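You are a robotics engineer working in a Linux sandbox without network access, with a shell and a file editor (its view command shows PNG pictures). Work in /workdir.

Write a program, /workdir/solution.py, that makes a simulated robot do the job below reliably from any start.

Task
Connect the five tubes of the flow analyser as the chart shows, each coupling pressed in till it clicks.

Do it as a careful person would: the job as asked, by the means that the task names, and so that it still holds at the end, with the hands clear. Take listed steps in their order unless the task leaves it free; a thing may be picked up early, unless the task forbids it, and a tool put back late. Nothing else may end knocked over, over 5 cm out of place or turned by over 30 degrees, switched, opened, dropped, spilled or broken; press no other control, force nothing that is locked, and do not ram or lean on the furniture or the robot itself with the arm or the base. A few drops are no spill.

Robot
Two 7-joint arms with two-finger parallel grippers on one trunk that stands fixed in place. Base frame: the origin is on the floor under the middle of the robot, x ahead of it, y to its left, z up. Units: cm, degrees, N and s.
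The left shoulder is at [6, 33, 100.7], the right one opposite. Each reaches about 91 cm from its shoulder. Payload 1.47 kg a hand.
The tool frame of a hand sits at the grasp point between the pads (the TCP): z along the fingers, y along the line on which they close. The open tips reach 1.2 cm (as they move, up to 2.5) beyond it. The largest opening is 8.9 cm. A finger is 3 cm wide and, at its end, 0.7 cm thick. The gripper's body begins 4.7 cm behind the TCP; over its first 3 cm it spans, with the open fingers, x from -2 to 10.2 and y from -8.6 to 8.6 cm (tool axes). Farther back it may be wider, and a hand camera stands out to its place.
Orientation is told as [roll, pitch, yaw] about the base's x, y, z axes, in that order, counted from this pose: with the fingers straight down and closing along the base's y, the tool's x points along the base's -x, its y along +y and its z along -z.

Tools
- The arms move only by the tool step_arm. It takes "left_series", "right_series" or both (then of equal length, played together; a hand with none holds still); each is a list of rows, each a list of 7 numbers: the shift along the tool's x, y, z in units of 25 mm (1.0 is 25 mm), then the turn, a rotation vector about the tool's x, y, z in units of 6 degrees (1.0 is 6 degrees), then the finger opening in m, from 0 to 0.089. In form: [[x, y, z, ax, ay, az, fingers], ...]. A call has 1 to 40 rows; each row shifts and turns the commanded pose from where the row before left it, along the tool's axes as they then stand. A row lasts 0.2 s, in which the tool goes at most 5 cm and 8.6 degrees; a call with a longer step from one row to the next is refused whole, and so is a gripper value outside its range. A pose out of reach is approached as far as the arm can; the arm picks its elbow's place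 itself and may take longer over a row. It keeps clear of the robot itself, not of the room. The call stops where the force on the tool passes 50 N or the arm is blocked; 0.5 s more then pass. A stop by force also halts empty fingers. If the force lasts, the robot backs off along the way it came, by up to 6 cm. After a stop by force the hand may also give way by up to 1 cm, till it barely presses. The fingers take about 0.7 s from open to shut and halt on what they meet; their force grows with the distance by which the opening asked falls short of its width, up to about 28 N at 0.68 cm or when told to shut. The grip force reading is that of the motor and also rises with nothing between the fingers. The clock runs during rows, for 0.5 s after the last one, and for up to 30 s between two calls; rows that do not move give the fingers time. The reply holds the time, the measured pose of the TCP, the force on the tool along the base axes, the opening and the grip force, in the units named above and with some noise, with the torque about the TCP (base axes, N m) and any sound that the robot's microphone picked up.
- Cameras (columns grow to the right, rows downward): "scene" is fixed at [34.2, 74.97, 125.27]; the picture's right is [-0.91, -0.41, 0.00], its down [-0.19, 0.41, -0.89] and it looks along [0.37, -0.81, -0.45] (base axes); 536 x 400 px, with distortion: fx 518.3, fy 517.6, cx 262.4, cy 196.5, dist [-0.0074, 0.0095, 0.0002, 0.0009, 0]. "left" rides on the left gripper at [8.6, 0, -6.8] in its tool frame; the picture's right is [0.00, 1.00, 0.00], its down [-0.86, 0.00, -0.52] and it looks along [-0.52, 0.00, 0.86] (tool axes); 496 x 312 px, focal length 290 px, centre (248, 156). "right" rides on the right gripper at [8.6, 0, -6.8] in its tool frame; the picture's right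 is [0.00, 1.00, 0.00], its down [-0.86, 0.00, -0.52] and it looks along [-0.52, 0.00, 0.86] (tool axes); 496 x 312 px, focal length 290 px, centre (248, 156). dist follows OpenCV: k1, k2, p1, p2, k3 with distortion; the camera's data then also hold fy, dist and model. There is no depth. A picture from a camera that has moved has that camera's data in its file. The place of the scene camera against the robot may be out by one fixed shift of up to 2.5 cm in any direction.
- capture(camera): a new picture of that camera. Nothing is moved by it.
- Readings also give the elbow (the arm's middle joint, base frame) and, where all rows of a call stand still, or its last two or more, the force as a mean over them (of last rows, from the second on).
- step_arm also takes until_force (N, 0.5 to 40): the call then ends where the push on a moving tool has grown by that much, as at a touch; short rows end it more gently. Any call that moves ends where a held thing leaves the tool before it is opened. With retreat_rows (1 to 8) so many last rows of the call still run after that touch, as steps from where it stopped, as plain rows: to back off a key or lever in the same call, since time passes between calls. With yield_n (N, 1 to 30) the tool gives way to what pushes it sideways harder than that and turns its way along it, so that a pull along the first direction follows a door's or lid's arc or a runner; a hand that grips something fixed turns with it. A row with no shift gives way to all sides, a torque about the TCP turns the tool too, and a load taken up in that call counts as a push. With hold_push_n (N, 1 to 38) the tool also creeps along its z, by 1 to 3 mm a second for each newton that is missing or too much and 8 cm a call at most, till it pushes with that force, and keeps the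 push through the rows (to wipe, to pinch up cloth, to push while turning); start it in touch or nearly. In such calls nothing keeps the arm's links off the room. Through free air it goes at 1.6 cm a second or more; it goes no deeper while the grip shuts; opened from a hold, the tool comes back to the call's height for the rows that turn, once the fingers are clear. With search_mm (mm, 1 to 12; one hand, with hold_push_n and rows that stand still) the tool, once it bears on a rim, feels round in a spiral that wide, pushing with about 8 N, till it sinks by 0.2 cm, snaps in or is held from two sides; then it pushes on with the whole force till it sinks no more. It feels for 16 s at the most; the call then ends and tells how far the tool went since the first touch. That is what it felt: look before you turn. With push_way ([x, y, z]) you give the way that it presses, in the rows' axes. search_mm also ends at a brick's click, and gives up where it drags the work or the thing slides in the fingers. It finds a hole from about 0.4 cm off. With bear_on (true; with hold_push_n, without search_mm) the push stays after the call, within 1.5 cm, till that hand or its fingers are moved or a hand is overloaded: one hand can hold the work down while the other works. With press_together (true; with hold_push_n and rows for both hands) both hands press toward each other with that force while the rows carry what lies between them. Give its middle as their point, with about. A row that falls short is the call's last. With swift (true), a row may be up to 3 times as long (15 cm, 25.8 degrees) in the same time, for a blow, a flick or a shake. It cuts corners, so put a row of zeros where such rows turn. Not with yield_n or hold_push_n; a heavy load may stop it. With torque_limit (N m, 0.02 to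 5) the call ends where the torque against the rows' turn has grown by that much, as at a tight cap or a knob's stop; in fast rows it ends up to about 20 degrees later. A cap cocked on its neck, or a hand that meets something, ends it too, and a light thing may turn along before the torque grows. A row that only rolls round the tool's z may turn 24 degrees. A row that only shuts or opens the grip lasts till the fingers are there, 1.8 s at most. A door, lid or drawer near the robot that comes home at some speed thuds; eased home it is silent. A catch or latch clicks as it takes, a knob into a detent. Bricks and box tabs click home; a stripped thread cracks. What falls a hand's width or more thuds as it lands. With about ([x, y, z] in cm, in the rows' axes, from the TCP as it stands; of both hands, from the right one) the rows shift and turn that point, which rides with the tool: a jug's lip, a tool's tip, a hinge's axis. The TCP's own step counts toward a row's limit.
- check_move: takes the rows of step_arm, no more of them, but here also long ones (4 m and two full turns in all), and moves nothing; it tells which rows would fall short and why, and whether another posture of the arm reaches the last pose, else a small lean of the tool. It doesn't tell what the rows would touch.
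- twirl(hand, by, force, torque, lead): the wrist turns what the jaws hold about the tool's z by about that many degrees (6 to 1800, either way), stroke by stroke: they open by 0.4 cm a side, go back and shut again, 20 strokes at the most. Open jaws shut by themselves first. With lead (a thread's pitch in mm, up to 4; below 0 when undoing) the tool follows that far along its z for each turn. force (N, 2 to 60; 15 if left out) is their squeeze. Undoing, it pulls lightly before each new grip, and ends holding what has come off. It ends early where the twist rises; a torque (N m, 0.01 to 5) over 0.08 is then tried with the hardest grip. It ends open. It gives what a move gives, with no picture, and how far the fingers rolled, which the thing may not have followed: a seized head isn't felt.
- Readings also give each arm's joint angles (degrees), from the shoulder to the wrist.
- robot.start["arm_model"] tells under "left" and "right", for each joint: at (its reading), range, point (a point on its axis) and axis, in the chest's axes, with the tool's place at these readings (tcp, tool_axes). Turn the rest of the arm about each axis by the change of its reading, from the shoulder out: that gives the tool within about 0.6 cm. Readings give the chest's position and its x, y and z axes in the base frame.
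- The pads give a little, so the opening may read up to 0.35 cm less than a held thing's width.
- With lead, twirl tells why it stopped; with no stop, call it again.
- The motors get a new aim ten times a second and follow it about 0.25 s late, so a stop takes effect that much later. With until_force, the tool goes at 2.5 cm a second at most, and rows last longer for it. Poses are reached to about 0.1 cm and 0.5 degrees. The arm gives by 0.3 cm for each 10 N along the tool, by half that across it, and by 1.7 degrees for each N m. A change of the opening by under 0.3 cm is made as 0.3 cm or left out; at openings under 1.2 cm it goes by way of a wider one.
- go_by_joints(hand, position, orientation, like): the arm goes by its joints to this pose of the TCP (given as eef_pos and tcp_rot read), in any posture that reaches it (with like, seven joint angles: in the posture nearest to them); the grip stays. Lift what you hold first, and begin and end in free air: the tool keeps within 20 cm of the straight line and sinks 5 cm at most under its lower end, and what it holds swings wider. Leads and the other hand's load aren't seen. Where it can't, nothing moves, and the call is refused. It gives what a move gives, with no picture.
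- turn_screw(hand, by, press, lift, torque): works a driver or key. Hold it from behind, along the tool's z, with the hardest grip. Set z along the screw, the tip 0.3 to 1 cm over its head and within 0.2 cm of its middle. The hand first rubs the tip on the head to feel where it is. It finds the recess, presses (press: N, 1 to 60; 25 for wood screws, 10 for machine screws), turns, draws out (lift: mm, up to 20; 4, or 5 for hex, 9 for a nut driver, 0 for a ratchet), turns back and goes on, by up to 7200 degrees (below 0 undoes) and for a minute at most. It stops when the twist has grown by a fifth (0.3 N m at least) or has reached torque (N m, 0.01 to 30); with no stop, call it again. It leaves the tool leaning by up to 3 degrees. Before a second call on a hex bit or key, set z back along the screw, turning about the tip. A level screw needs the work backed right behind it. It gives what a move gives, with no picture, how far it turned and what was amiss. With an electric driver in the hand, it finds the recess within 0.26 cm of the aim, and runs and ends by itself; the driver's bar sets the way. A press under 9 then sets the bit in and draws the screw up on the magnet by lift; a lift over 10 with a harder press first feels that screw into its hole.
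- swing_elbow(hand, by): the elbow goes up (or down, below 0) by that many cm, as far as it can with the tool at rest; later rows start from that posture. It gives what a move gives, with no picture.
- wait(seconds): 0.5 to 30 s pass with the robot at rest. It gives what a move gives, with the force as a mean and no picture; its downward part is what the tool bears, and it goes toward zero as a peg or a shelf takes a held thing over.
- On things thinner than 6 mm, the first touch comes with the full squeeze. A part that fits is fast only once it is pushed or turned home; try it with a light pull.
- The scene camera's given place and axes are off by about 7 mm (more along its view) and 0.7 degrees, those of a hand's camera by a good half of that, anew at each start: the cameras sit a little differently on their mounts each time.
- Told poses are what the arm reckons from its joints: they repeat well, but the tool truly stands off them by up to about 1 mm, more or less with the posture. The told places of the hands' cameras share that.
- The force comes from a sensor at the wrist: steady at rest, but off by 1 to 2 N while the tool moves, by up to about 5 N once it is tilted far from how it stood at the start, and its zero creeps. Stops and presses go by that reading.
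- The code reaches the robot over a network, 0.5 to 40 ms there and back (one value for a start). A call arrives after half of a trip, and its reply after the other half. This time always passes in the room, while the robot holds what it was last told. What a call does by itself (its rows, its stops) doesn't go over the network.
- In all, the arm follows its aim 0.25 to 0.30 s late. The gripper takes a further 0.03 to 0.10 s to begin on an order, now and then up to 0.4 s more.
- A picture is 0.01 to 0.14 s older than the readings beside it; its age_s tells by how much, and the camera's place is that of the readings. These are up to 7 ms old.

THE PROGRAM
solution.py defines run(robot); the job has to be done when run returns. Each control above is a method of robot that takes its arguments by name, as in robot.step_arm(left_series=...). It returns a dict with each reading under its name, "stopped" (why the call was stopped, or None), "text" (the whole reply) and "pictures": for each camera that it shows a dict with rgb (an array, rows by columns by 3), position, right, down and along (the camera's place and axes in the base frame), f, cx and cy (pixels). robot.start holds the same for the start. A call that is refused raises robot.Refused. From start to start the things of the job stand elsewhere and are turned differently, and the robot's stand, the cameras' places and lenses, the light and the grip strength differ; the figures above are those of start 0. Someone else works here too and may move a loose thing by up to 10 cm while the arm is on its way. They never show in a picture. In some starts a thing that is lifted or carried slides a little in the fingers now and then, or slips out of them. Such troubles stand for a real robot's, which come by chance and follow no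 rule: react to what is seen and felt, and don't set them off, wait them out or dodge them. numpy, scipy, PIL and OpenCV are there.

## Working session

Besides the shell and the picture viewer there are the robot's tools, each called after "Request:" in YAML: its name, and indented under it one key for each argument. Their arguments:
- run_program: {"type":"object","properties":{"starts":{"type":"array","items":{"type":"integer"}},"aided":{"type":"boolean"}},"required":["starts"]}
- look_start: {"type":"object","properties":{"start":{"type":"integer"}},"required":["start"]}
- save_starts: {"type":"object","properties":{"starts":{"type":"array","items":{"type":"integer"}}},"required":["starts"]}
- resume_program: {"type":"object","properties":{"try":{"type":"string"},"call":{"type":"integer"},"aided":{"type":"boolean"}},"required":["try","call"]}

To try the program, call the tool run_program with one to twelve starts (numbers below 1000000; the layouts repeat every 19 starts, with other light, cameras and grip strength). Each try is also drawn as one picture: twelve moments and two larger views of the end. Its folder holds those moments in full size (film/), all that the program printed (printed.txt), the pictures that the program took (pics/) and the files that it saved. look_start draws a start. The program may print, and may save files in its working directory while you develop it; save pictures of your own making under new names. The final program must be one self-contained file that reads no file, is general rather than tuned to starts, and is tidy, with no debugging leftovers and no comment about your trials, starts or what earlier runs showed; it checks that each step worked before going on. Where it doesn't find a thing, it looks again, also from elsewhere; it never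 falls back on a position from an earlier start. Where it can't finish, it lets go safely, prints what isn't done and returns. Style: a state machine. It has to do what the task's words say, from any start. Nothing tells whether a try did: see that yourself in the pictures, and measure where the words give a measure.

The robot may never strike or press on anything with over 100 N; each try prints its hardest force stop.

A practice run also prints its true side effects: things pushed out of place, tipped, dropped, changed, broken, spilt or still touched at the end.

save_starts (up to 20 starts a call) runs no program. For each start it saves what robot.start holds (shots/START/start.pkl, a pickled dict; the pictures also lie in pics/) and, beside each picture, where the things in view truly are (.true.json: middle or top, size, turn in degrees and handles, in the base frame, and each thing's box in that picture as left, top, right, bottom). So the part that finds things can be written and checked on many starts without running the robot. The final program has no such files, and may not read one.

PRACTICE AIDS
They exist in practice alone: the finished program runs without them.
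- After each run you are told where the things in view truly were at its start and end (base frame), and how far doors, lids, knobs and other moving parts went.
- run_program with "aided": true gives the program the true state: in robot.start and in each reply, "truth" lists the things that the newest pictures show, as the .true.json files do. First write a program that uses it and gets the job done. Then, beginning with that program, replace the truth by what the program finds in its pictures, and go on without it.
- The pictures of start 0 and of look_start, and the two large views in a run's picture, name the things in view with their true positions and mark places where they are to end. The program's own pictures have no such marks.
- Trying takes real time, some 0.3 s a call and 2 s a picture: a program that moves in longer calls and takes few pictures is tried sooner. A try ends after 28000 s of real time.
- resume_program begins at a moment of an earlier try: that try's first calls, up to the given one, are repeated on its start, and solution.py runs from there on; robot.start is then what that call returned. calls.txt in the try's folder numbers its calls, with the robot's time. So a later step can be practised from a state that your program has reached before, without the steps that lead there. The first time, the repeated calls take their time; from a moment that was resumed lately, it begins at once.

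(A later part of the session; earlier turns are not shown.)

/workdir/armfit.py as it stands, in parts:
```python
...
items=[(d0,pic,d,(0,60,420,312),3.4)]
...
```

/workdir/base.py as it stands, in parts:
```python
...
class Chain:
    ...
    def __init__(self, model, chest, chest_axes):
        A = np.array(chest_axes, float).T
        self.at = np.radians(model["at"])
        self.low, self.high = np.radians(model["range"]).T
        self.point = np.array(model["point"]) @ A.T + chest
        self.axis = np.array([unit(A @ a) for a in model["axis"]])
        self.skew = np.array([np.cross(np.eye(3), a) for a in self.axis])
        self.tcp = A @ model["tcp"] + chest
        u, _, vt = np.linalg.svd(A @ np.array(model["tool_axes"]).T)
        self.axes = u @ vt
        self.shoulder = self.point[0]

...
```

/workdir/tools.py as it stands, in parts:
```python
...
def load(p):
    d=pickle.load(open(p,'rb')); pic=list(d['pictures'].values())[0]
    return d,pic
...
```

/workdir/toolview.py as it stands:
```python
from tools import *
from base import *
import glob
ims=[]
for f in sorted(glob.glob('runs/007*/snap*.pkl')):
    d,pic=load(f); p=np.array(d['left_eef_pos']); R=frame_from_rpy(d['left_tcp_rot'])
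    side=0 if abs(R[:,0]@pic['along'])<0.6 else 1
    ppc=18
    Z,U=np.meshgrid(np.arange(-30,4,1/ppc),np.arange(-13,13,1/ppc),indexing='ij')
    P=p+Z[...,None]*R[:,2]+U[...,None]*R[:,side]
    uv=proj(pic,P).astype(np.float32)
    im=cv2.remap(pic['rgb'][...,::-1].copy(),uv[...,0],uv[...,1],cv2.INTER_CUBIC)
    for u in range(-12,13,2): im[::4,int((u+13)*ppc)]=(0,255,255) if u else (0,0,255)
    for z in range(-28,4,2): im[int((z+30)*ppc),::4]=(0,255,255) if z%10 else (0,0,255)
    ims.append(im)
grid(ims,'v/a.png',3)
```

```bash
cd /workdir; cat e7.py; cat tools.py; cat show.py; ls runs runs/011_start0; python3 show.py 011 : 4
```

```text
def truth_pose(g,which,hint,cam='right'):
    g.snap(cam)
    cs=[t for t in g.cap['truth'] if t['name']=='red coupling']
    t=min(cs,key=lambda t:np.linalg.norm(np.array(t['centre'])-which)); print(t)
    return t
def axes(t,hint):
    y=np.radians(t['yaw']); n=np.array([np.cos(y),np.sin(y),0]); h=np.cross(n,UP)
    if h@hint<0: h=-h
    tl=np.radians(t['tilt']); a=h*np.sin(tl)-UP*np.cos(tl); s=h*np.cos(tl)+UP*np.sin(tl)
    return np.array(t['centre'])-0.3*s+2.15*a,a,s
TH=np.radians(40)
PIN=np.array([-0.5-2.2*np.sin(TH),0,2.5+2.2*np.cos(TH)])
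def toolpose(tip,a,s):
    R=frame_from(a*np.cos(TH)+s*np.sin(TH),s)
    return tip-R@PIN,R
def run(robot):
    class R0: pass
    st=dict(robot.start); st.update(pickle.load(open('/workdir/shots/0/start.pkl','rb')) if 0 else {})
    g=Rig(robot); g.grip['left']=0
    hint=np.array([0.82,0.57,0])
    g.move('left',[62,15,99],down(215),step=2)
    g.last=robot.wait(seconds=2)
    tip,a,s=axes(truth_pose(g,[66,17,91],hint,'left'),hint)
    P,R=toolpose(tip,a,s)
    g.joints('right',P-R[:,2]*10,R); g.snap('right');g.snap('scene')
    g.move('right',P-R[:,2]*5,R,grip=0.03); g.snap('right')
    tip,a,s=axes(truth_pose(g,[66,17,91],hint,'left'),hint)
    P,R=toolpose(tip,a,s)
    g.move('right',P,R,step=1); g.snap('right'); g.snap('scene')
    g.fingers('right',0.0); g.snap('right')
    g.fingers('left',0.03)
    g.move('left',[55,32,108],down(200),step=3); g.snap('scene')
    port=np.array([67.6,18.7,78.])
    hint=unit([0.76,0.65,0])
    P,R=toolpose(port+[0,0,2],-UP,hint)
    g.move('right',P,R,step=1.5,turn=4); g.snap('right'); g.snap('scene')
    t=truth_pose(g,port,hint)
    P,R=toolpose(port+[0,0,-0.7],-UP,hint)
    g.move('right',P,R,step=0.3,until_force=3); g.snap('right')
    t=truth_pose(g,port,hint)
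    g.last=robot.step_arm(right_series=[[0,0,0,0,0,0,0]]*5,hold_push_n=25,search_mm=5,push_way=[float(x) for x in R.T@-UP]); print(g.last['text'][-400:]); print(g.last.keys())
    t=truth_pose(g,port,hint)
    g.fingers('right',0.03)
    p,R=g.pose('right'); g.move('right',p-R[:,2]*12,R,step=2)
    t=truth_pose(g,port,hint); g.snap('scene')
import cv2, numpy as np
def up(path,out,s=3,box=None):
    im=cv2.imread(path)
    if box: im=im[box[1]:box[3],box[0]:box[2]]
    cv2.imwrite(out,cv2.resize(im,None,fx=s,fy=s,interpolation=cv2.INTER_CUBIC))
def grid(paths,out,cols=3,s=1,labels=None):
    ims=[cv2.imread(p) if isinstance(p,str) else p for p in paths]
    h=max(i.shape[0] for i in ims); w=max(i.shape[1] for i in ims)
    rows=(len(ims)+cols-1)//cols
    G=np.zeros((rows*h,cols*w,3),np.uint8)
    for k,i in enumerate(ims):
        i=i.copy()
        if labels: cv2.putText(i,str(labels[k]),(3,14),0,0.5,(0,255,255),1)
        G[k//cols*h:k//cols*h+i.shape[0],k%cols*w:k%cols*w+i.shape[1]]=i
    if s!=1: G=cv2.resize(G,None,fx=s,fy=s,interpolation=cv2.INTER_CUBIC if s>1 else cv2.INTER_AREA)
    cv2.imwrite(out,G)
import pickle, json
def load(p):
    d=pickle.load(open(p,'rb')); pic=list(d['pictures'].values())[0]
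    return d,pic
def camR(pic): return np.column_stack([pic['right'],pic['down'],pic['along']])
def proj(pic,P):
    q=(np.asarray(P,float)-pic['position'])@camR(pic)
    return q[...,:2]/q[...,2:]*pic['f']+[pic['cx'],pic['cy']]
def onz(pic,uv,z):
    d=camR(pic)@np.array([(uv[0]-pic['cx'])/pic['f'],(uv[1]-pic['cy'])/pic['f'],1])
    return pic['position']+d*(z-pic['position'][2])/d[2]
def ortho(pic,x0,x1,y0,y1,z,ppc):
    X,Y=np.meshgrid(np.arange(x1,x0,-1/ppc),np.arange(y1,y0,-1/ppc),indexing='ij')
    uv=proj(pic,np.stack([X,Y,np.full_like(X,z)],-1)).astype(np.float32)
    return cv2.remap(pic['rgb'][...,::-1].copy(),uv[...,0],uv[...,1],cv2.INTER_CUBIC)
def gridlines(im,x1,y1,ppc,step=1):
    im=im.copy()
    for k in range(0,int(im.shape[0]/ppc/step)+1):
        r=int(k*step*ppc); cv2.line(im,(0,r),(8,r),(0,255,255),1); cv2.putText(im,'%g'%(x1-k*step),(8,r+4),0,0.35,(0,255,255),1)
    for k in range(0,int(im.shape[1]/ppc/step)+1):
        r=int(k*step*ppc); cv2.line(im,(r,0),(r,8),(0,255,255),1); cv2.putText(im,'%g'%(y1-k*step),(r-6,18),0,0.35,(0,255,255),1)
    return im
import sys,glob
from tools import *
d=sorted(glob.glob('runs/%s*'%sys.argv[1]))[0]
fs=sorted(glob.glob(d+'/pics/*.png'))
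fs=[f for f in fs if '/000_' not in f]
if len(sys.argv)>2:
    sel=sys.argv[2]
    if ':' in sel:
        a,b=sel.split(':'); fs=[f for f in fs if int(a or 0)<=int(f.split('/')[-1].split('_')[0])<=int(b or 99999)]
    else:
        ids=[int(x) for x in sel.split(',')]; fs=[f for f in fs if int(f.split('/')[-1].split('_')[0]) in ids]
cols=int(sys.argv[3]) if len(sys.argv)>3 else 3
s=float(sys.argv[4]) if len(sys.argv)>4 else 1
ims=[cv2.imread(f) for f in fs]
ims=[i if i.shape[0]<=312 else cv2.resize(i,None,fx=312/i.shape[0],fy=312/i.shape[0],interpolation=cv2.INTER_AREA) for i in ims]
grid(ims,'v/b.png',cols,s,labels=[f.split('/')[-1][:-4] for f in fs])
print(len(fs))
runs:
002_start0
003_start0
004_start0
005_start0
006_start0
007_start0
008_start0
009_start0
010_start7
011_start0

runs/011_start0:
calls.txt
film
film.png
pics
printed.txt
snap_000_left.pkl
snap_001_right.pkl
snap_002_scene.pkl
snap_003_right.pkl
snap_004_left.pkl
snap_005_right.pkl
snap_006_scene.pkl
snap_007_right.pkl
snap_008_scene.pkl
snap_009_right.pkl
snap_010_scene.pkl
snap_011_right.pkl
snap_012_right.pkl
snap_013_right.pkl
snap_014_right.pkl
snap_015_right.pkl
snap_016_scene.pkl
solution.py
17
```

View /workdir/v/b.png

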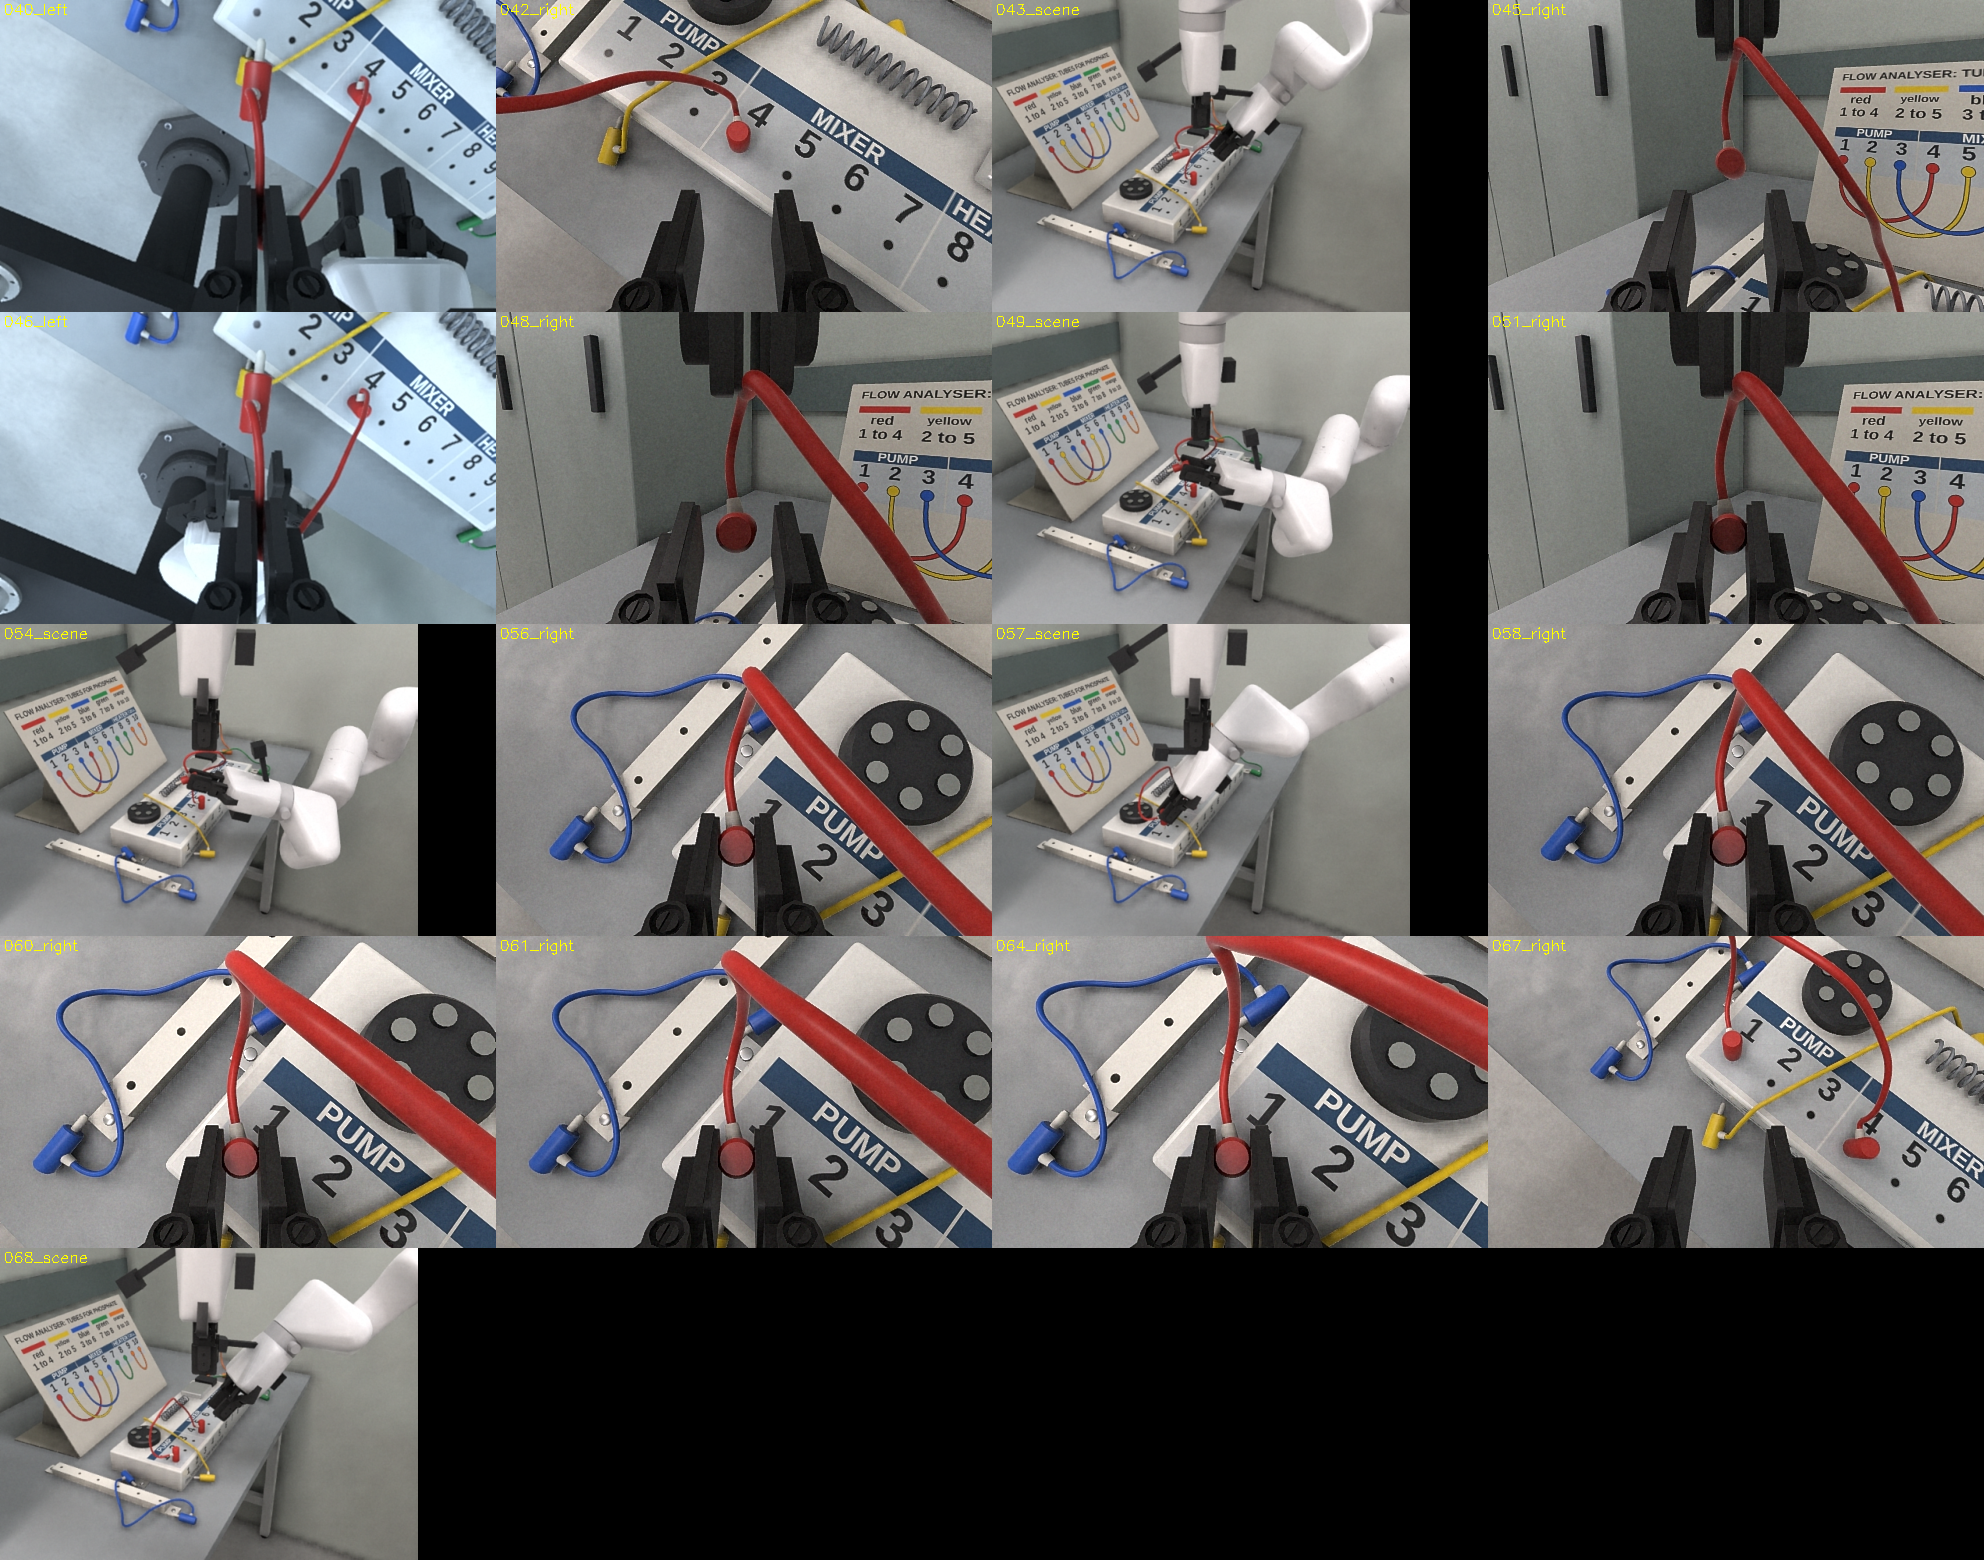

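View /workdir/runs/011_start0/film.png

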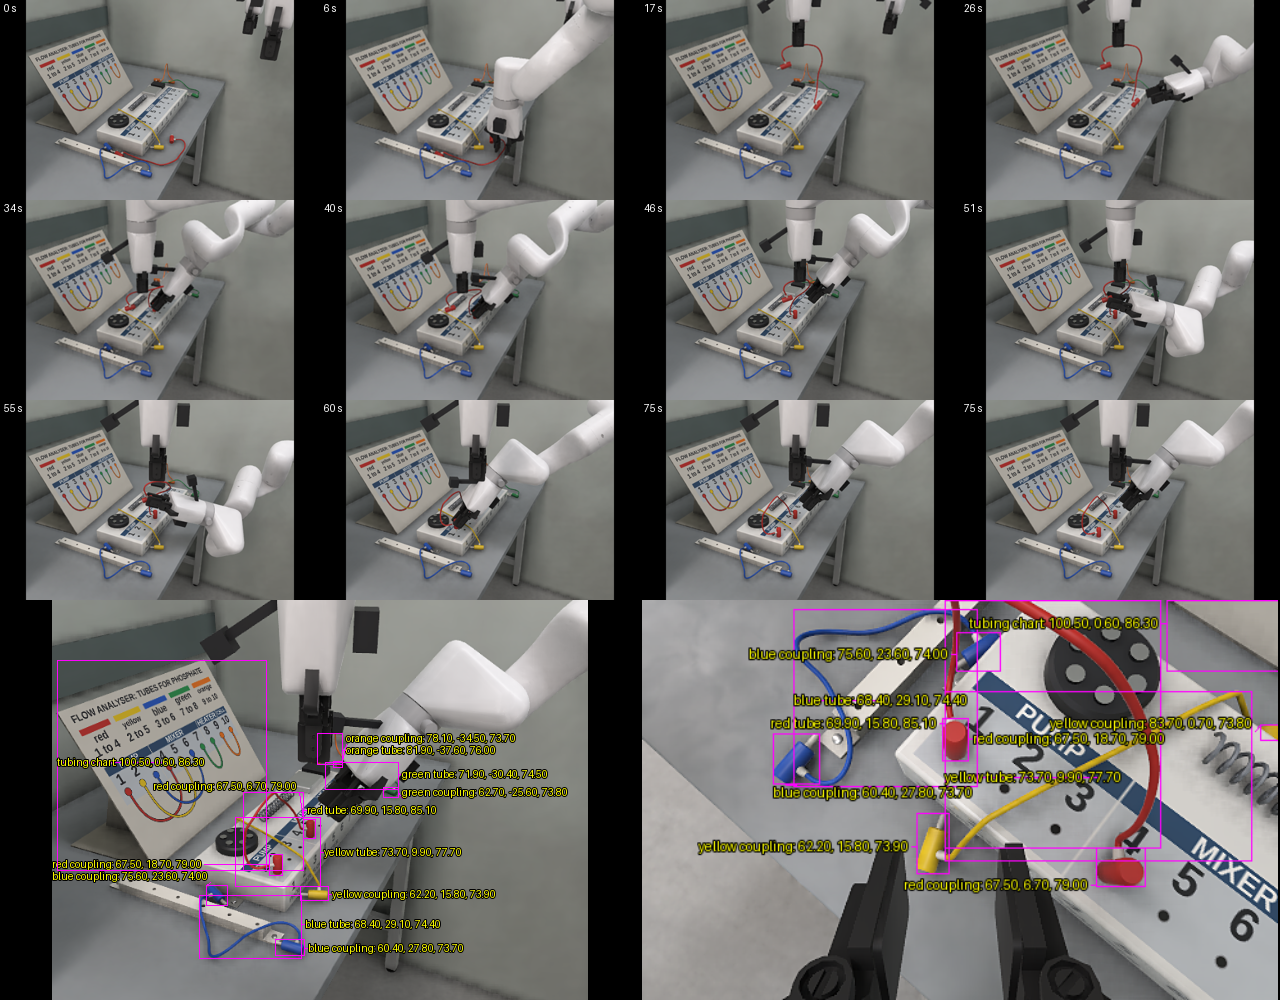

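```bash
cd /workdir; cat armfit.py; python3 - <<'E'
import pickle,numpy as np
for s in range(19):
    d=pickle.load(open(f'shots/{s}/start.pkl','rb'))
    print(s,d['chest position'],d['chest axes'][0],d['left_eef_pos'],d['right_eef_pos'],[(k,round(p['f']),p['rgb'].shape[:2],p.get('dist')is not None) for k,p in d['pictures'].items()])
print(d['arm_model']['left']['range'],d['arm_model']['right']['range'])
print(d.keys()); print({k:v for k,v in d['pictures']['left'].items() if k!='rgb'})
E
cat runs/011_start0/calls.txt | cut -c1-150 | head -20
```

```text
from tools import *
from base import *
def spheres(c,q):
    p,R,P,A=[x[0] for x in c.forward(q[None])]
    sg=c.axis[0,2]
    S,U,E,W=P[0],P[2],P[3],P[4]; a2,a3,a4,a5,a6=-A[1]*sg,A[2]*sg,-A[3]*sg,A[4]*sg,-A[5]*sg
    z=R[:,2]; K=W-34.25*a5
    out=[(S-a2*9,6.5),(S+a3*10-a2*8,6),(S+a3*19,5.5),(E,5.5),(E+a4*5,5.2),(E+a4*10,5.2),((E+K)/2+a4*10+a5*5,5),(K+a5*10+a4*8,5),(K+a5*11,5),(K+a5*19,5),(W-a5*8+a6*5,4.5),(W+a6*8,4.5),(W,4.8),(p-z*24.5,4.4),(p-z*19,4.0)]
    return out,[S,U,E,K,W,p-z*24.7,p]
ims=[]
d0=pickle.load(open('shots/7/start.pkl','rb'))
d,pic=load(sorted(__import__('glob').glob('runs/010*/snap*.pkl'))[1])
items=[(d0,pic,d,(0,60,420,312),3.4)]
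for s,box,k in [(8,(300,100,536,330),2.6),(7,(160,30,450,300),2.6)]:
    d=pickle.load(open(f'shots/{s}/start.pkl','rb')); items.append((d,d['pictures']['scene'],d,box,k))
for d0,pic,d,box,k in items:
    im=cv2.resize(pic['rgb'][...,::-1],None,fx=k,fy=k,interpolation=cv2.INTER_CUBIC)
    for h,col in (('left',(255,0,0)),('right',(0,0,255))):
        if h=='left' and k>3: continue
        c=Chain(d0['arm_model'][h],np.array(d0['chest position']),d0['chest axes'])
        sp,sk=spheres(c,np.radians(d[h+'_joint angles']))
        for x,r in sp:
            dep=(x-pic['position'])@pic['along']
            if dep>10: cv2.circle(im,tuple((proj(pic,x)*k).astype(int).tolist()),int(r*pic['f']/dep*k),col,1)
        cv2.polylines(im,[(proj(pic,np.array(sk))*k).astype(np.int32)],False,(0,160,0),1)
    b=(np.array(box)*k).astype(int); ims.append(im[b[1]:b[3],b[0]:b[2]])
grid(ims[1:],'v/c.png',2); grid([ims[0],'v/c.png'],'v/a.png',1,0.8)
d=pickle.load(open('shots/0/start.pkl','rb')); c=Chain(d['arm_model']['right'],np.array(d['chest position']),d['chest axes'])
for q in ([52.7, -19.6, -22.2, 122.5, -9.0, 67.5, -131.0],d['right_joint angles'],[4.4, 36.5, 0.2, 73.4, -0.1, 70.0, -175.4]):
    print(np.round([x[1]-r for x,r in spheres(c,np.radians(q))[0]],1))
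for s in range(19):
    d=pickle.load(open(f'shots/{s}/start.pkl','rb')); c=Chain(d['arm_model']['right'],np.array(d['chest position']),d['chest axes'])
    print(s,round(min(x[1]-r for x,r in spheres(c,c.at)[0]),1),end='; ')
0 [-0.0, -0.0, 100.7] [1.0, -0.0002, 0.0] [35.1, 17.3, 110.54] [43.21, -16.58, 107.63] [('scene', 518, (400, 536), True), ('right', 290, (312, 496), False), ('left', 290, (312, 496), False)]
1 [0.01, 0.01, 100.71] [1.0, -0.0002, 0.0] [50.55, 33.01, 102.29] [37.58, -11.05, 106.65] [('scene', 403, (400, 536), True), ('right', 290, (312, 496), False), ('left', 290, (312, 496), False)]
2 [0.01, -0.0, 100.7] [1.0, -0.0002, 0.0] [41.76, 20.06, 103.97] [44.18, -13.79, 101.11] [('scene', 510, (400, 536), True), ('right', 290, (312, 496), False), ('left', 290, (312, 496), False)]
3 [0.0, 0.0, 100.69] [1.0, -0.0002, 0.0] [36.0, 15.49, 108.68] [43.89, -14.52, 102.99] [('scene', 474, (400, 536), True), ('right', 290, (312, 496), False), ('left', 290, (312, 496), False)]
4 [0.0, 0.0, 100.7] [1.0, -0.0002, 0.0] [34.83, 60.81, 107.8] [43.62, -15.66, 107.1] [('scene', 539, (400, 536), True), ('right', 290, (312, 496), False), ('left', 290, (312, 496), False)]
5 [-0.0, -0.01, 100.69] [1.0, -0.0002, 0.0] [45.58, 66.15, 103.29] [42.99, -17.1, 102.34] [('scene', 514, (400, 536), True), ('right', 290, (312, 496), False), ('left', 290, (312, 496), False)]
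6 [0.0, -0.0, 100.7] [1.0, -0.0002, 0.0] [45.42, 66.33, 103.04] [41.03, -21.36, 106.41] [('scene', 539, (400, 536), True), ('right', 290, (312, 496), False), ('left', 290, (312, 496), False)]
7 [-0.0, -0.01, 100.69] [1.0, -0.0002, 0.0] [43.19, 16.8, 103.03] [38.24, -26.12, 109.71] [('scene', 539, (400, 536), True), ('right', 290, (312, 496), False), ('left', 290, (312, 496), False)]
8 [-0.0, 0.0, 100.7] [1.0, -0.0002, 0.0] [32.78, 62.8, 102.34] [44.38, -13.11, 102.53] [('scene', 414, (400, 536), True), ('right', 290, (312, 496), False), ('left', 290, (312, 496), False)]
9 [-0.01, -0.01, 100.7] [1.0, -0.0002, 0.0] [34.81, 60.89, 106.33] [43.58, -15.63, 106.55] [('scene', 539, (400, 536), True), ('right', 290, (312, 496), False), ('left', 290, (312, 496), False)]
10 [-0.01, 0.0, 100.68] [1.0, -0.0002, 0.0] [40.16, 22.93, 104.74] [42.98, -17.15, 103.64] [('scene', 474, (400, 536), True), ('right', 290, (312, 496), False), ('left', 290, (312, 496), False)]
11 [-0.02, -0.0, 100.7] [1.0, -0.0002, 0.0] [44.03, 14.26, 102.57] [41.67, -20.11, 108.65] [('scene', 486, (400, 536), True), ('right', 290, (312, 496), False), ('left', 290, (312, 496), False)]
12 [-0.0, -0.0, 100.71] [1.0, -0.0002, 0.0] [47.33, 24.78, 100.69] [38.02, -9.69, 109.5] [('scene', 510, (400, 536), True), ('right', 290, (312, 496), False), ('left', 290, (312, 496), False)]
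13 [-0.0, 0.01, 100.7] [1.0, -0.0002, 0.0] [37.3, 11.78, 108.74] [41.49, -20.44, 101.81] [('scene', 493, (400, 536), True), ('right', 290, (312, 496), False), ('left', 290, (312, 496), False)]
14 [-0.01, -0.0, 100.71] [1.0, 0.0, 0.0] [32.95, 62.66, 104.25] [43.69, -15.38, 106.12] [('scene', 539, (400, 536), True), ('right', 290, (312, 496), False), ('left', 290, (312, 496), False)]
15 [0.01, -0.01, 100.69] [1.0, -0.0002, 0.0] [30.89, 64.43, 106.33] [44.93, -11.2, 105.61] [('scene', 539, (400, 536), True), ('right', 290, (312, 496), False), ('left', 290, (312, 496), False)]
16 [-0.01, 0.01, 100.71] [1.0, -0.0002, 0.0] [40.14, 23.09, 109.93] [44.92, -11.1, 101.78] [('scene', 539, (400, 536), True), ('right', 290, (312, 496), False), ('left', 290, (312, 496), False)]
17 [0.01, -0.01, 100.71] [1.0, -0.0002, 0.0] [40.86, 21.69, 108.96] [37.99, -9.67, 108.17] [('scene', 519, (400, 536), True), ('right', 290, (312, 496), False), ('left', 290, (312, 496), False)]
18 [-0.01, -0.02, 100.72] [1.0, -0.0002, 0.0] [37.43, 11.81, 106.7] [43.32, -16.38, 104.58] [('scene', 498, (400, 536), True), ('right', 290, (312, 496), False), ('left', 290, (312, 496), False)]
[[-175.0, 175.0], [-116.0, 118.0], [-175.0, 175.0], [-3.0, 181.0], [-175.0, 175.0], [-95.0, 178.0], [-175.0, 175.0]] [[-175.0, 175.0], [-116.0, 118.0], [-175.0, 175.0], [-3.0, 181.0], [-175.0, 175.0], [-95.0, 178.0], [-175.0, 175.0]]
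dict_keys(['stopped', 'text', 't', 'left_eef_pos', 'left_tcp_rot', 'left_contact_force', 'left_torque', 'left_gripper_width', 'left_grasp_force', 'left_joint angles', 'left_elbow', 'right_eef_pos', 'right_tcp_rot', 'right_contact_force', 'right_torque', 'right_gripper_width', 'right_grasp_force', 'right_joint angles', 'right_elbow', 'chest position', 'chest axes', 'pictures', 'arm_model'])
{'position': array([ 28.76,  11.92, 113.48]), 'right': array([-3.1e-03,  1.0e+00, -1.0e-04]), 'down': array([0.8562, 0.0027, 0.5168]), 'along': array([ 0.5168,  0.0015, -0.8562]), 'f': 290.1, 'cx': 248.0, 'cy': 156.0, 'age_s': 0.02}
1 3.0 s step_arm
2 4.7 s step_arm
3 6.4 s step_arm
4 7.5 s step_arm
5 11.4 s step_arm
6 17.0 s step_arm
7 18.3 s step_arm
8 21.9 s wait
9 21.9 s capture
10 26.3 s step_arm
11 26.3 s capture
12 27.9 s step_arm
13 27.9 s capture
14 27.9 s capture
15 29.2 s step_arm
16 29.3 s capture
17 31.2 s step_arm
18 33.8 s step_arm
19 33.8 s capture
20 33.8 s capture
```

```bash
mkdir -p /workdir/src /workdir/old; cd /workdir; mv e?.py explore_lib.py armfit.py toolview.py old/ 2>/dev/null
cat > src/00_head.py <<'E'
"""Connects the five tubes of the flow analyser as its chart shows.

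One hand pinches a tube and lifts it, so that its couplings hang free. The other hand takes
each coupling by its top end, sets it over its port and presses it in till it clicks.
Lengths are in cm and angles in radians, unless a name says otherwise.
"""
import itertools

import cv2
import numpy as np
from scipy import ndimage, sparse
from scipy.optimize import least_squares
from scipy.sparse.csgraph import connected_components, dijkstra
from scipy.spatial import cKDTree
from scipy.spatial.transform import Rotation

HANDS = ("left", "right")
OTHER = {"left": "right", "right": "left"}
SIDE = {"left": 1.0, "right": -1.0}
COLOURS = ("red", "orange", "yellow", "green", "blue")
UP = np.array([0.0, 0.0, 1.0])

# The analyser, measured from the middle of its row of ports (back, left, up).
PORT_PITCH = 4.0
PORTS = np.array([[0.0, (4.5 - k) * PORT_PITCH, 0.0] for k in range(10)])
CASE_LOW, CASE_HIGH = np.array([-2.7, -21.0, -5.0]), np.array([14.3, 21.0, 0.0])
TABLE_LEVEL = CASE_LOW[2]

# A coupling, measured from the tip of its pin, and its tube.
PIN_LENGTH, PIN_RADIUS = 1.25, 0.3
COUPLING_LENGTH, BODY_RADIUS = 4.25, 0.75
SPIGOT_AT, SPIGOT_REACH, SPIGOT_RADIUS = 2.9, 1.35, 0.31
TUBE_LENGTH, TUBE_RADIUS = 30.0, 0.19

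# The hand, in its tool frame.
FINGER_TIP = 2.47
CAMERA_AT = np.array([8.6, 0.0, -6.8])
CAMERA_AXES = np.array([[0.0, -0.856, -0.517], [1.0, 0.0, 0.0], [0.0, -0.517, 0.856]])
FINGERS_DOWN = np.diag([-1.0, 1.0, -1.0])


class Setback(Exception):
    """A step didn't work out, and the job has to take stock."""

E
cat > src/10_math.py <<'E'

# ---------------------------------------------------------------- geometry

def norm(v):
    return np.linalg.norm(v, axis=-1)


def unit(v):
    v = np.asarray(v, float)
    return v / (norm(v)[..., None] + 1e-12)


def rotation(vector):
    return Rotation.from_rotvec(np.array(vector, float)).as_matrix()


def turn_between(a, b):
    """The rotation vector, in base axes, that takes the frame a to the frame b."""
    return Rotation.from_matrix(b @ np.swapaxes(a, -1, -2)).as_rotvec()


def heading(angle):
    return np.stack([np.cos(angle), np.sin(angle), np.zeros_like(angle)], axis=-1)


def bearing(v):
    return np.arctan2(v[..., 1], v[..., 0])


def wrap(angle):
    return (angle + np.pi) % (2 * np.pi) - np.pi


def frame_from(z, x):
    """The frame with this z axis whose x axis is as near to x as can be."""
    z = unit(z)
    x = unit(x - (x * z).sum(-1, keepdims=True) * z)
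    z = np.broadcast_to(z, x.shape)
    return np.stack([x, np.cross(z, x), z], axis=-1)


def frame_from_angles(degrees):
    return Rotation.from_euler("xyz", degrees, degrees=True).as_matrix() @ FINGERS_DOWN


def angles_from_frame(frame):
    m = frame @ FINGERS_DOWN
    roll = np.arctan2(m[2, 1], m[2, 2])
    m = m @ rotation([-roll, 0, 0])
    return np.degrees([roll, np.arctan2(-m[2, 0], m[2, 2]), np.arctan2(-m[0, 1], m[1, 1])])


def camera_pose(eye, target, top):
    """The tool pose whose camera looks from eye at target, with top upward in the picture."""
    axes = frame_from(np.asarray(target) - eye, -np.asarray(top, float))
    camera = np.stack([-axes[..., 1], axes[..., 0], axes[..., 2]], axis=-1)
    frame = camera @ unit(CAMERA_AXES)
    frame = camera @ unit(CAMERA_AXES).T
    return eye - frame @ CAMERA_AT, frame


def between(start, goal, shares):
    """The poses at these shares of the straight way from one pose to another."""
    shares = np.asarray(shares, float)[:, None]
    return start[0] + shares * (goal[0] - start[0]), rotation(shares * turn_between(start[1], goal[1])) @ start[1]


def segment_distance(points, a, b):
    share = np.clip((points - a) @ (b - a) / ((b - a) @ (b - a) + 1e-9), 0, 1)
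    return norm(points - a - share[..., None] * (b - a))

E
sed -i '/frame = camera @ unit(CAMERA_AXES)$/d' src/10_math.py
cat > src/20_arm.py <<'E'

# ---------------------------------------------------------------- the arms and the room

def hand_balls(opening):
    """Balls (x, y, z, radius in the tool frame) that fill a hand with this opening."""
    pad, knuckle = opening / 2, 3.9 + 0.45 * opening
    balls = [(9.2, 0, -8.3, 1.9), (6.4, 0, -10.3, 1.3), (-4.0, 0, -10.2, 2.4),
             (0, 0, -16, 4.0), (0, 0, -20, 4.0), (0, 0, -25.5, 4.4)]
    for s in (-1, 1):
        balls += [(0, s * 2.8, -7.3, 2.7), (0, s * 1.8, -12, 3.8), (0, s * knuckle, -4.5, 1.4),
                  (0, s * (pad + knuckle + 0.7) / 2, -2.9, 1.4)]
        for x in (-1, 1):
            balls += [(1.2 * x, s * (pad + 0.33), FINGER_TIP - 0.33, 0.33),
                      (0.9 * x, s * (pad + 0.65), 0.7, 0.65), (0.9 * x, s * (pad + 0.7), -0.9, 0.7)]
    return np.array(balls, float)


def place_balls(balls, pos, frame):
    return pos[..., None, :] + balls[:, :3] @ np.swapaxes(frame, -1, -2)


class Arm:
    """Kinematics and bulk of one arm, for many postures at a time."""

    LINK_RADII = np.array([6.0, 5.5, 5.5, 5.2, 5.2, 5.0, 5.0, 5.0, 5.0, 4.5, 4.5, 4.8])

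    def __init__(self, model, chest, chest_axes):
        base = np.array(chest_axes, float).T
        self.at = np.radians(model["at"])
        self.low, self.high = np.radians(model["range"]).T
        self.point = np.array(model["point"]) @ base.T + chest
        self.axis = unit(np.array(model["axis"]) @ base.T)
        self.skew = np.array([np.cross(np.eye(3), a) for a in self.axis])
        self.tcp = base @ model["tcp"] + chest
        self.frame = Rotation.from_matrix(base @ np.array(model["tool_axes"]).T).as_matrix()
        self.shoulder = self.point[0]
        self.mirror = np.sign(self.axis[0, 2])

    def forward(self, q):
        """Tool positions, tool frames, and a point and the direction of each joint's axis."""
        n = len(q)
        turn, shift = np.tile(np.eye(3), (n, 1, 1)), np.zeros((n, 3))
        points, axes = np.empty((n, 7, 3)), np.empty((n, 7, 3))
        sin, cos = np.sin(q - self.at)[..., None, None], np.cos(q - self.at)[..., None, None]
        for i, skew in enumerate(self.skew):
            points[:, i], axes[:, i] = turn @ self.point[i] + shift, turn @ self.axis[i]
            turn = turn @ (np.eye(3) + sin[:, i] * skew + (1 - cos[:, i]) * (skew @ skew))
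            shift = points[:, i] - turn @ self.point[i]
        return turn @ self.tcp + shift, turn @ self.frame, points, axes

    def inverse(self, pos, frame, q, steps, swivel=None):
        """Postures near q that reach the poses, and which of them do. The third joint is drawn to swivel."""
        for k in range(steps + 1):
            at, turned, points, axes = self.forward(q)
            error = np.hstack([pos - at, 20 * turn_between(turned, frame)])
            size = norm(error)
            if k == steps:
                return q, size < 0.2
            columns = np.concatenate([np.cross(axes, at[:, None] - points), 20 * axes], axis=2)
            jacobian = columns.transpose(0, 2, 1)
            drift = np.zeros_like(q)
            if swivel is not None and k < steps - 5:
                drift[:, 2] = 0.3 * (swivel - q[:, 2])
            wanted = error[..., None] - jacobian @ drift[..., None]
            damped = jacobian @ columns + (0.1 + size)[:, None, None] * np.eye(6)
            change = drift + (columns @ np.linalg.solve(damped, wanted))[..., 0]
            change *= np.minimum(1, 0.4 / (np.abs(change).max(axis=1, keepdims=True) + 1e-9))
            q = np.clip(q + change, self.low, self.high)

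    def postures(self, pos, frame, swivels=(-55, -25, 0, 30)):
        """Elbow-up postures that reach the poses, and for each the index of its pose."""
        index = np.repeat(np.arange(len(pos)), len(swivels))
        swivel = np.tile(np.radians(swivels), len(pos))
        pos, frame = pos[index], frame[index]
        q = np.tile(np.radians([0.0, 20, 0, 100, 0, 60, 0]), (len(pos), 1))
        q[:, 0] = bearing(pos - 25 * frame[:, :, 2] - self.shoulder) * self.mirror - 0.7 * swivel
        q[:, 2] = swivel
        _, turned, _, axes = self.forward(q)
        swing = np.arccos(np.clip((turned[:, :, 2] * frame[:, :, 2]).sum(1), -1, 1))
        x = (rotation(unit(np.cross(frame[:, :, 2], turned[:, :, 2])) * swing[:, None]) @ frame)[:, :, 0]
        q[:, 6] = np.arctan2((np.cross(turned[:, :, 0], x) * axes[:, 6]).sum(1), (turned[:, :, 0] * x).sum(1))
        q, reached = self.inverse(pos, frame, np.clip(q, self.low, self.high), 32, swivel)
        return q[reached], index[reached]

    def follow(self, q, start, goal, count):
        """The postures that straight moves from start to goal pass through, and which moves are made."""
        turn, way, made = turn_between(start[1], goal[1]), [], np.ones(len(q), bool)
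        for share in np.arange(1, count + 1) / count:
            pos = start[0] + share * (goal[0] - start[0])
            after, reached = self.inverse(pos, rotation(share * turn) @ start[1], q, 4)
            made &= reached & (np.abs(after - q).max(axis=1) < 0.8)
            q = after
            way.append(q)
        return np.stack(way, axis=1), made

    def strain(self, q):
        """A cost for postures that are near a joint's limit or nearly stretched."""
        room = np.minimum(q - self.low, self.high - q)
        return (np.maximum(0, 1 - room / np.radians([25, 25, 25, 40, 25, 25, 25])) ** 2).sum(-1)

    def balls(self, q, opening):
        """Centres and radii of balls that fill the arm and its hand."""
        pos, frame, points, axes = self.forward(q)
        shoulder, elbow, wrist = points[:, 0], points[:, 3], points[:, 4]
        out, upper, hinge, fore, flank = (self.mirror * s * axes[:, i] for i, s in zip(range(1, 6), (-1, 1, -1, 1, -1)))
        crook = wrist - 34.25 * fore
        links = [shoulder + 10 * upper - 8 * out, shoulder + 19 * upper, elbow, elbow + 5 * hinge, elbow + 10 * hinge,
                 (elbow + crook) / 2 + 10 * hinge + 5 * fore, crook + 10 * fore + 8 * hinge, crook + 11 * fore,
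                 crook + 19 * fore, wrist - 8 * fore + 5 * flank, wrist + 8 * flank, wrist]
        hand = hand_balls(opening)
        centres = np.concatenate([np.stack(links, axis=1), place_balls(hand, pos, frame)], axis=1)
        return centres, np.concatenate([self.LINK_RADII, hand[:, 3]])


class Room:
    """The things that the arms keep clear of, as named boxes."""

    def __init__(self):
        self.boxes = {}

    def put(self, name, low, high, origin=np.zeros(3), axes=np.eye(3)):
        low, high = np.array(low, float), np.array(high, float)
        self.boxes[name] = (origin + axes @ (low + high) / 2, axes, (high - low) / 2)

    def distances(self, points, names=None):
        """The signed distance of each point from each box, along a new last axis."""
        out = []
        for name in names or self.boxes:
            centre, axes, half = self.boxes[name]
            beyond = np.abs((points - centre) @ axes) - half
            out.append(norm(np.maximum(beyond, 0)) + np.minimum(beyond.max(axis=-1), 0))
        return np.stack(out, axis=-1)

    def gaps(self, centres, radii, names=None):
        return (self.distances(centres, names) - radii[:, None]).min(axis=-2)


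def gap_between(balls, others):
    (a, ra), (b, rb) = balls, others
    squares = (a * a).sum(-1)[..., None] + (b * b).sum(-1)[..., None, :] - 2 * a @ np.swapaxes(b, -1, -2)
    return (np.sqrt(np.maximum(squares, 0)) - ra[:, None] - rb).min(axis=(-1, -2))

E
cat > src/30_rig.py <<'E'

# ---------------------------------------------------------------- moving

class Rig:
    """The robot: its readings, and moves that are checked against the room and the other arm."""

    MARGIN = 3.5

    def __init__(self, robot):
        self.robot, self.state = robot, robot.start
        chest = np.array(self.state["chest position"])
        self.arms = {h: Arm(self.state["arm_model"][h], chest, self.state["chest axes"]) for h in HANDS}
        self.asked = {h: min(8.9, self.width(h)) for h in HANDS}
        self.mounts = {h: np.zeros(6) for h in HANDS}
        self.random = np.random.default_rng(0)
        self.room = Room()
        self.room.put("trunk", [-20, -13, -100], [11, 13, 25], chest)

    def pose(self, hand):
        return np.array(self.state[hand + "_eef_pos"]), frame_from_angles(self.state[hand + "_tcp_rot"])

    def joints(self, hand):
        return np.radians(self.state[hand + "_joint angles"])

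    def width(self, hand):
        return self.state[hand + "_gripper_width"]

    def force(self, hand):
        return np.array(self.state[hand + "_contact_force"])

    def balls(self, hand, q=None, opening=None):
        q = self.joints(hand)[None] if q is None else q
        return self.arms[hand].balls(q, self.width(hand) if opening is None else opening)

    def gaps(self, hand, q, opening=None, other=None):
        """For each posture, its distance from each box of the room and, last, from the other arm."""
        balls = self.balls(hand, q, opening)
        return np.column_stack([self.room.gaps(*balls), gap_between(balls, other or self.balls(OTHER[hand]))])

    def look(self, hand):
        picture = self.robot.capture(camera=hand)["pictures"][hand]
        return View(picture, self.mounts[hand], hand, [self.balls(h) for h in (hand, OTHER[hand])])

    def wait(self, seconds):
        self.state = self.robot.wait(seconds=seconds)

    def fingers(self, hand, opening):
        self.asked[hand] = opening
        self.state = self.robot.step_arm(**{hand + "_series": [[0, 0, 0, 0, 0, 0, opening / 100]] * 2})

    def glide(self, goals, step=3.0, turn=0.12, **options):
        """Moves the hands in straight lines to their goals, in steps of this size. Tells whether they got there."""
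        starts = {h: self.pose(h) for h in goals}
        spans = [max(norm(goals[h][0] - starts[h][0]) / step, norm(turn_between(starts[h][1], goals[h][1])) / turn)
                 for h in goals]
        count = max(1, int(np.ceil(max(spans))))
        series = {}
        for hand, goal in goals.items():
            pos, frame = between(starts[hand], goal, np.arange(count + 1) / count)
            shift = np.einsum("ni,nij->nj", np.diff(pos, axis=0), frame[:-1]) / 2.5
            spin = np.einsum("ni,nij->nj", turn_between(frame[:-1], frame[1:]), frame[:-1]) / np.radians(6)
            series[hand + "_series"] = np.column_stack([shift, spin, np.full(count, self.asked[hand] / 100)])
        for first in range(0, count, 40):
            self.state = self.robot.step_arm(**{k: v[first:first + 40].tolist() for k, v in series.items()}, **options)
            if self.state["stopped"]:
                return False
        return all(self.is_at(h, goal) for h, goal in goals.items())

    def is_at(self, hand, goal):
        pos, frame = self.pose(hand)
        return norm(pos - goal[0]) < 0.7 and norm(turn_between(frame, goal[1])) < 0.06

    def choose(self, hand, pos, frame, cost=None, margin=MARGIN, opening=None):
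        """Clear postures for some of these poses, the best first, and for each the index of its pose."""
        arm = self.arms[hand]
        q, index = arm.postures(pos, frame)
        if not len(q):
            return q, index
        gap = self.gaps(hand, q, opening).min(axis=1)
        total = 4 * arm.strain(q) + 0.4 * norm(q - self.joints(hand)) + 0.3 * np.maximum(0, margin + 4 - gap)
        total += 0 if cost is None else np.asarray(cost)[index]
        order = [i for i in np.argsort(total) if gap[i] > margin]
        return q[order], index[order]

    def reach(self, hand, pos, frame, cost=None, margin=MARGIN):
        """Takes the hand through free air to the best of these poses. Gives its index, or None."""
        q, index = self.choose(hand, pos, frame, cost, margin)
        return next((i for goal, i in zip(q[:6], index) if self.travel(hand, goal)), None)

    def route(self, hand, goal):
        """Postures that lead clear of everything from the present one to the goal, or None."""
        arm, start = self.arms[hand], self.joints(hand)
        needed = np.minimum(self.MARGIN, self.gaps(hand, np.array([start, goal])).min(axis=0) - 0.15)

        def clear(a, b):
            way = np.linspace(a, b, 3 + int(np.abs(b - a) @ [14, 14, 10, 10, 6, 6, 3]))
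            return (self.gaps(hand, way) > needed).all()

        if clear(start, goal):
            return [goal]
        ahead, behind = [], []
        for spread in (0.15, 0.3, 0.5, 0.8):
            vias = start + self.random.uniform(0, 1, (150, 1)) * (goal - start)
            vias = np.clip(vias + self.random.normal(0, spread, vias.shape), arm.low + 0.1, arm.high - 0.1)
            vias = vias[(self.gaps(hand, vias) > needed + 1).all(axis=1)]
            for via in sorted(vias, key=lambda v: norm(v - start) + norm(v - goal))[:50]:
                first, second = clear(start, via), clear(via, goal)
                if first and second:
                    return [via, goal]
                ahead += [via] * int(first)
                behind += [via] * int(second)
        pairs = sorted(itertools.product(ahead, behind), key=lambda pair: norm(pair[0] - pair[1]))
        return next(([a, b, goal] for a, b in pairs[:100] if clear(a, b)), None)

    def travel(self, hand, goal):
        """Takes the arm to this posture by its joints. Tells whether there was a way."""
        way = self.route(hand, goal)
        return way is not None and all(self.swing(hand, q) for q in way)

    def swing(self, hand, goal, depth=0):
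        """One straight move of the joints, halved where the tool would sweep too wide or the robot declines."""
        start = self.joints(hand)
        pos, frame, _, _ = self.arms[hand].forward(np.linspace(start, goal, 13))
        sag = min(pos[0, 2], pos[-1, 2]) - pos[:, 2].min()
        if depth == 3 or (segment_distance(pos, pos[0], pos[-1]).max() < 12 and sag < 3):
            try:
                self.state = self.robot.go_by_joints(hand=hand, position=pos[-1].tolist(), like=np.degrees(goal).tolist(),
                                                     orientation=angles_from_frame(frame[-1]).tolist())
            except self.robot.Refused:
                if depth == 3:
                    return False
            else:
                if self.state["stopped"]:
                    raise Setback(f"the {hand} arm was stopped on its way")
                return True
        return all(self.swing(hand, q, depth + 1) for q in ((start + goal) / 2, goal))

E
cat > dev.py <<'E'

# ======== DEV ========
import pickle as _pk, time as _time, sys as _sys, os as _os, traceback as _tb
class _Log:
    def __init__(self, robot):
        self.r = robot; self.start = robot.start; self.Refused = robot.Refused; self.n = 0; self.t0 = _time.time()
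        self.f = open('log.pkl', 'wb'); _pk.dump(('start', {}, robot.start), self.f); self.t = robot.start.get('t', 0)
    def __getattr__(self, name):
        fn = getattr(self.r, name)
        def call(**kw):
            self.n += 1
            try:
                rep = fn(**kw)
            except self.Refused as e:
                _pk.dump((name, kw, 'REFUSED ' + str(e)), self.f); self.f.flush()
                print('   [%d] %s REFUSED %s' % (self.n, name, str(e)[:200])); raise
            _pk.dump((name, kw, rep), self.f); self.f.flush()
            self.t = rep.get('t', self.t); self.truth = rep.get('truth', getattr(self, 'truth', None))
            if name == 'go_by_joints':
                d = np.array(rep[kw['hand'] + '_joint angles']) - kw['like']
                if np.abs(d).max() > 6: print('   [%d] posture off' % self.n, d.round())
            if rep.get('stopped') or rep.get('heard') or 'out of reach' in rep.get('text', ''):
                print('   [%d] t%.0f %s stopped=%s heard=%s %s' % (self.n, self.t, name, rep.get('stopped'), rep.get('heard'), 'OUT OF REACH' if 'out of reach' in rep.get('text', '') else ''))
            return rep
        return call
E
cat > x_survey.py <<'E'
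class View:
    def __init__(self,*a): pass
def run(robot):
    robot=_Log(robot); g=Rig(robot)
    c,r=g.balls('right'); g.room.put('wall',[-100,-200,0],[200,(c[0,:,1]-r).min()-1,250])
    g.room.put('bench',[45,-100,0],[200,100,88]); g.room.put('chart',[82,-100,0],[200,100,102])
    C=np.array([67.,-5,78])
    for h in ('right','left'):
        s=SIDE[h]; g.asked[h]=0
        P,F=camera_pose(np.array([[50,-5+s*16,116.]]),C+[3,s*8,0],[1,0,0])
        print(h,g.reach(h,P,F),g.state[h+'_joint angles'],g.state['t'])
        g.fingers(h,0); g.look(h)
    chart=[t for t in robot.start['truth'] if 'chart' in t['name']]
    import json
    s=json.load(open('/workdir/v/centres.json')); 
    key=min(s,key=lambda k:np.linalg.norm(np.array(s[k]['L'])-robot.start['left_eef_pos'])+np.linalg.norm(np.array(s[k]['R'])-robot.start['right_eef_pos']))
    print(key,s[key])
E
python3 - <<'E'
import json,glob
for s in range(19):
    t=json.load(open(f'/workdir/shots/{s}/pics/000_left.true.json'))
    t=t if isinstance(t,list) else t.get('things',t)
    print(s,[ (x['centre'],x.get('yaw'),x.get('size')) for x in t if 'chart' in x['name']])
E
```

```text
0 []
1 []
2 []
3 []
4 []
5 []
6 []
7 []
8 []
9 []
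10 []
11 []
12 []
13 []
14 []
15 []
16 []
17 []
18 []
```

```bash
cd /workdir; cat > x_survey.py <<'E'
class View:
    def __init__(self,*a): pass
def run(robot):
    robot=_Log(robot); g=Rig(robot)
    c,r=g.balls('right'); g.room.put('wall',[-100,-200,0],[200,(c[0,:,1]-r).min()-1,250])
    g.room.put('bench',[45,-100,0],[200,100,88]); g.room.put('chart',[85,-100,0],[200,100,100])
    def look(h,eye,target,rolls):
        s=SIDE[h]; eye=np.array([eye[0],-5+s*eye[1],eye[2]],float); target=np.array([target[0],-5+s*target[1],target[2]],float)
        tops=heading(np.radians(np.array(rolls,float))*-s)+[0,0,0.3]
        P,F=camera_pose(np.tile(eye,(len(tops),1)),target,tops)
        t=_time.time(); i=g.reach(h,P,F,np.arange(len(tops))*0.5)
        print(h,eye,i,g.state[h+'_joint angles'],g.state['t'],round(_time.time()-t,1))
        if g.asked[h]: g.fingers(h,0)
        g.look(h)
    for h in ('right','left'):
        look(h,(50,19,116),(70,8,78),[0,20])
    for h in ('right','left'):
        look(h,(62,3,105),(68,1,78),[20,35])
        look(h,(58,8,103),(95,0,86),[0])
        look(h,(78,14,112),(73,21,73),[0,20,-20])
        look(h,(70,32,110),(72,24,73),[0,20,-20,40])
        look(h,(54,24,110),(68,24,73),[0,20,-20])
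E
cat src/00_head.py src/10_math.py src/20_arm.py src/30_rig.py dev.py x_survey.py > solution.py; python3 -c "import solution"
```

```text
(no output)
```

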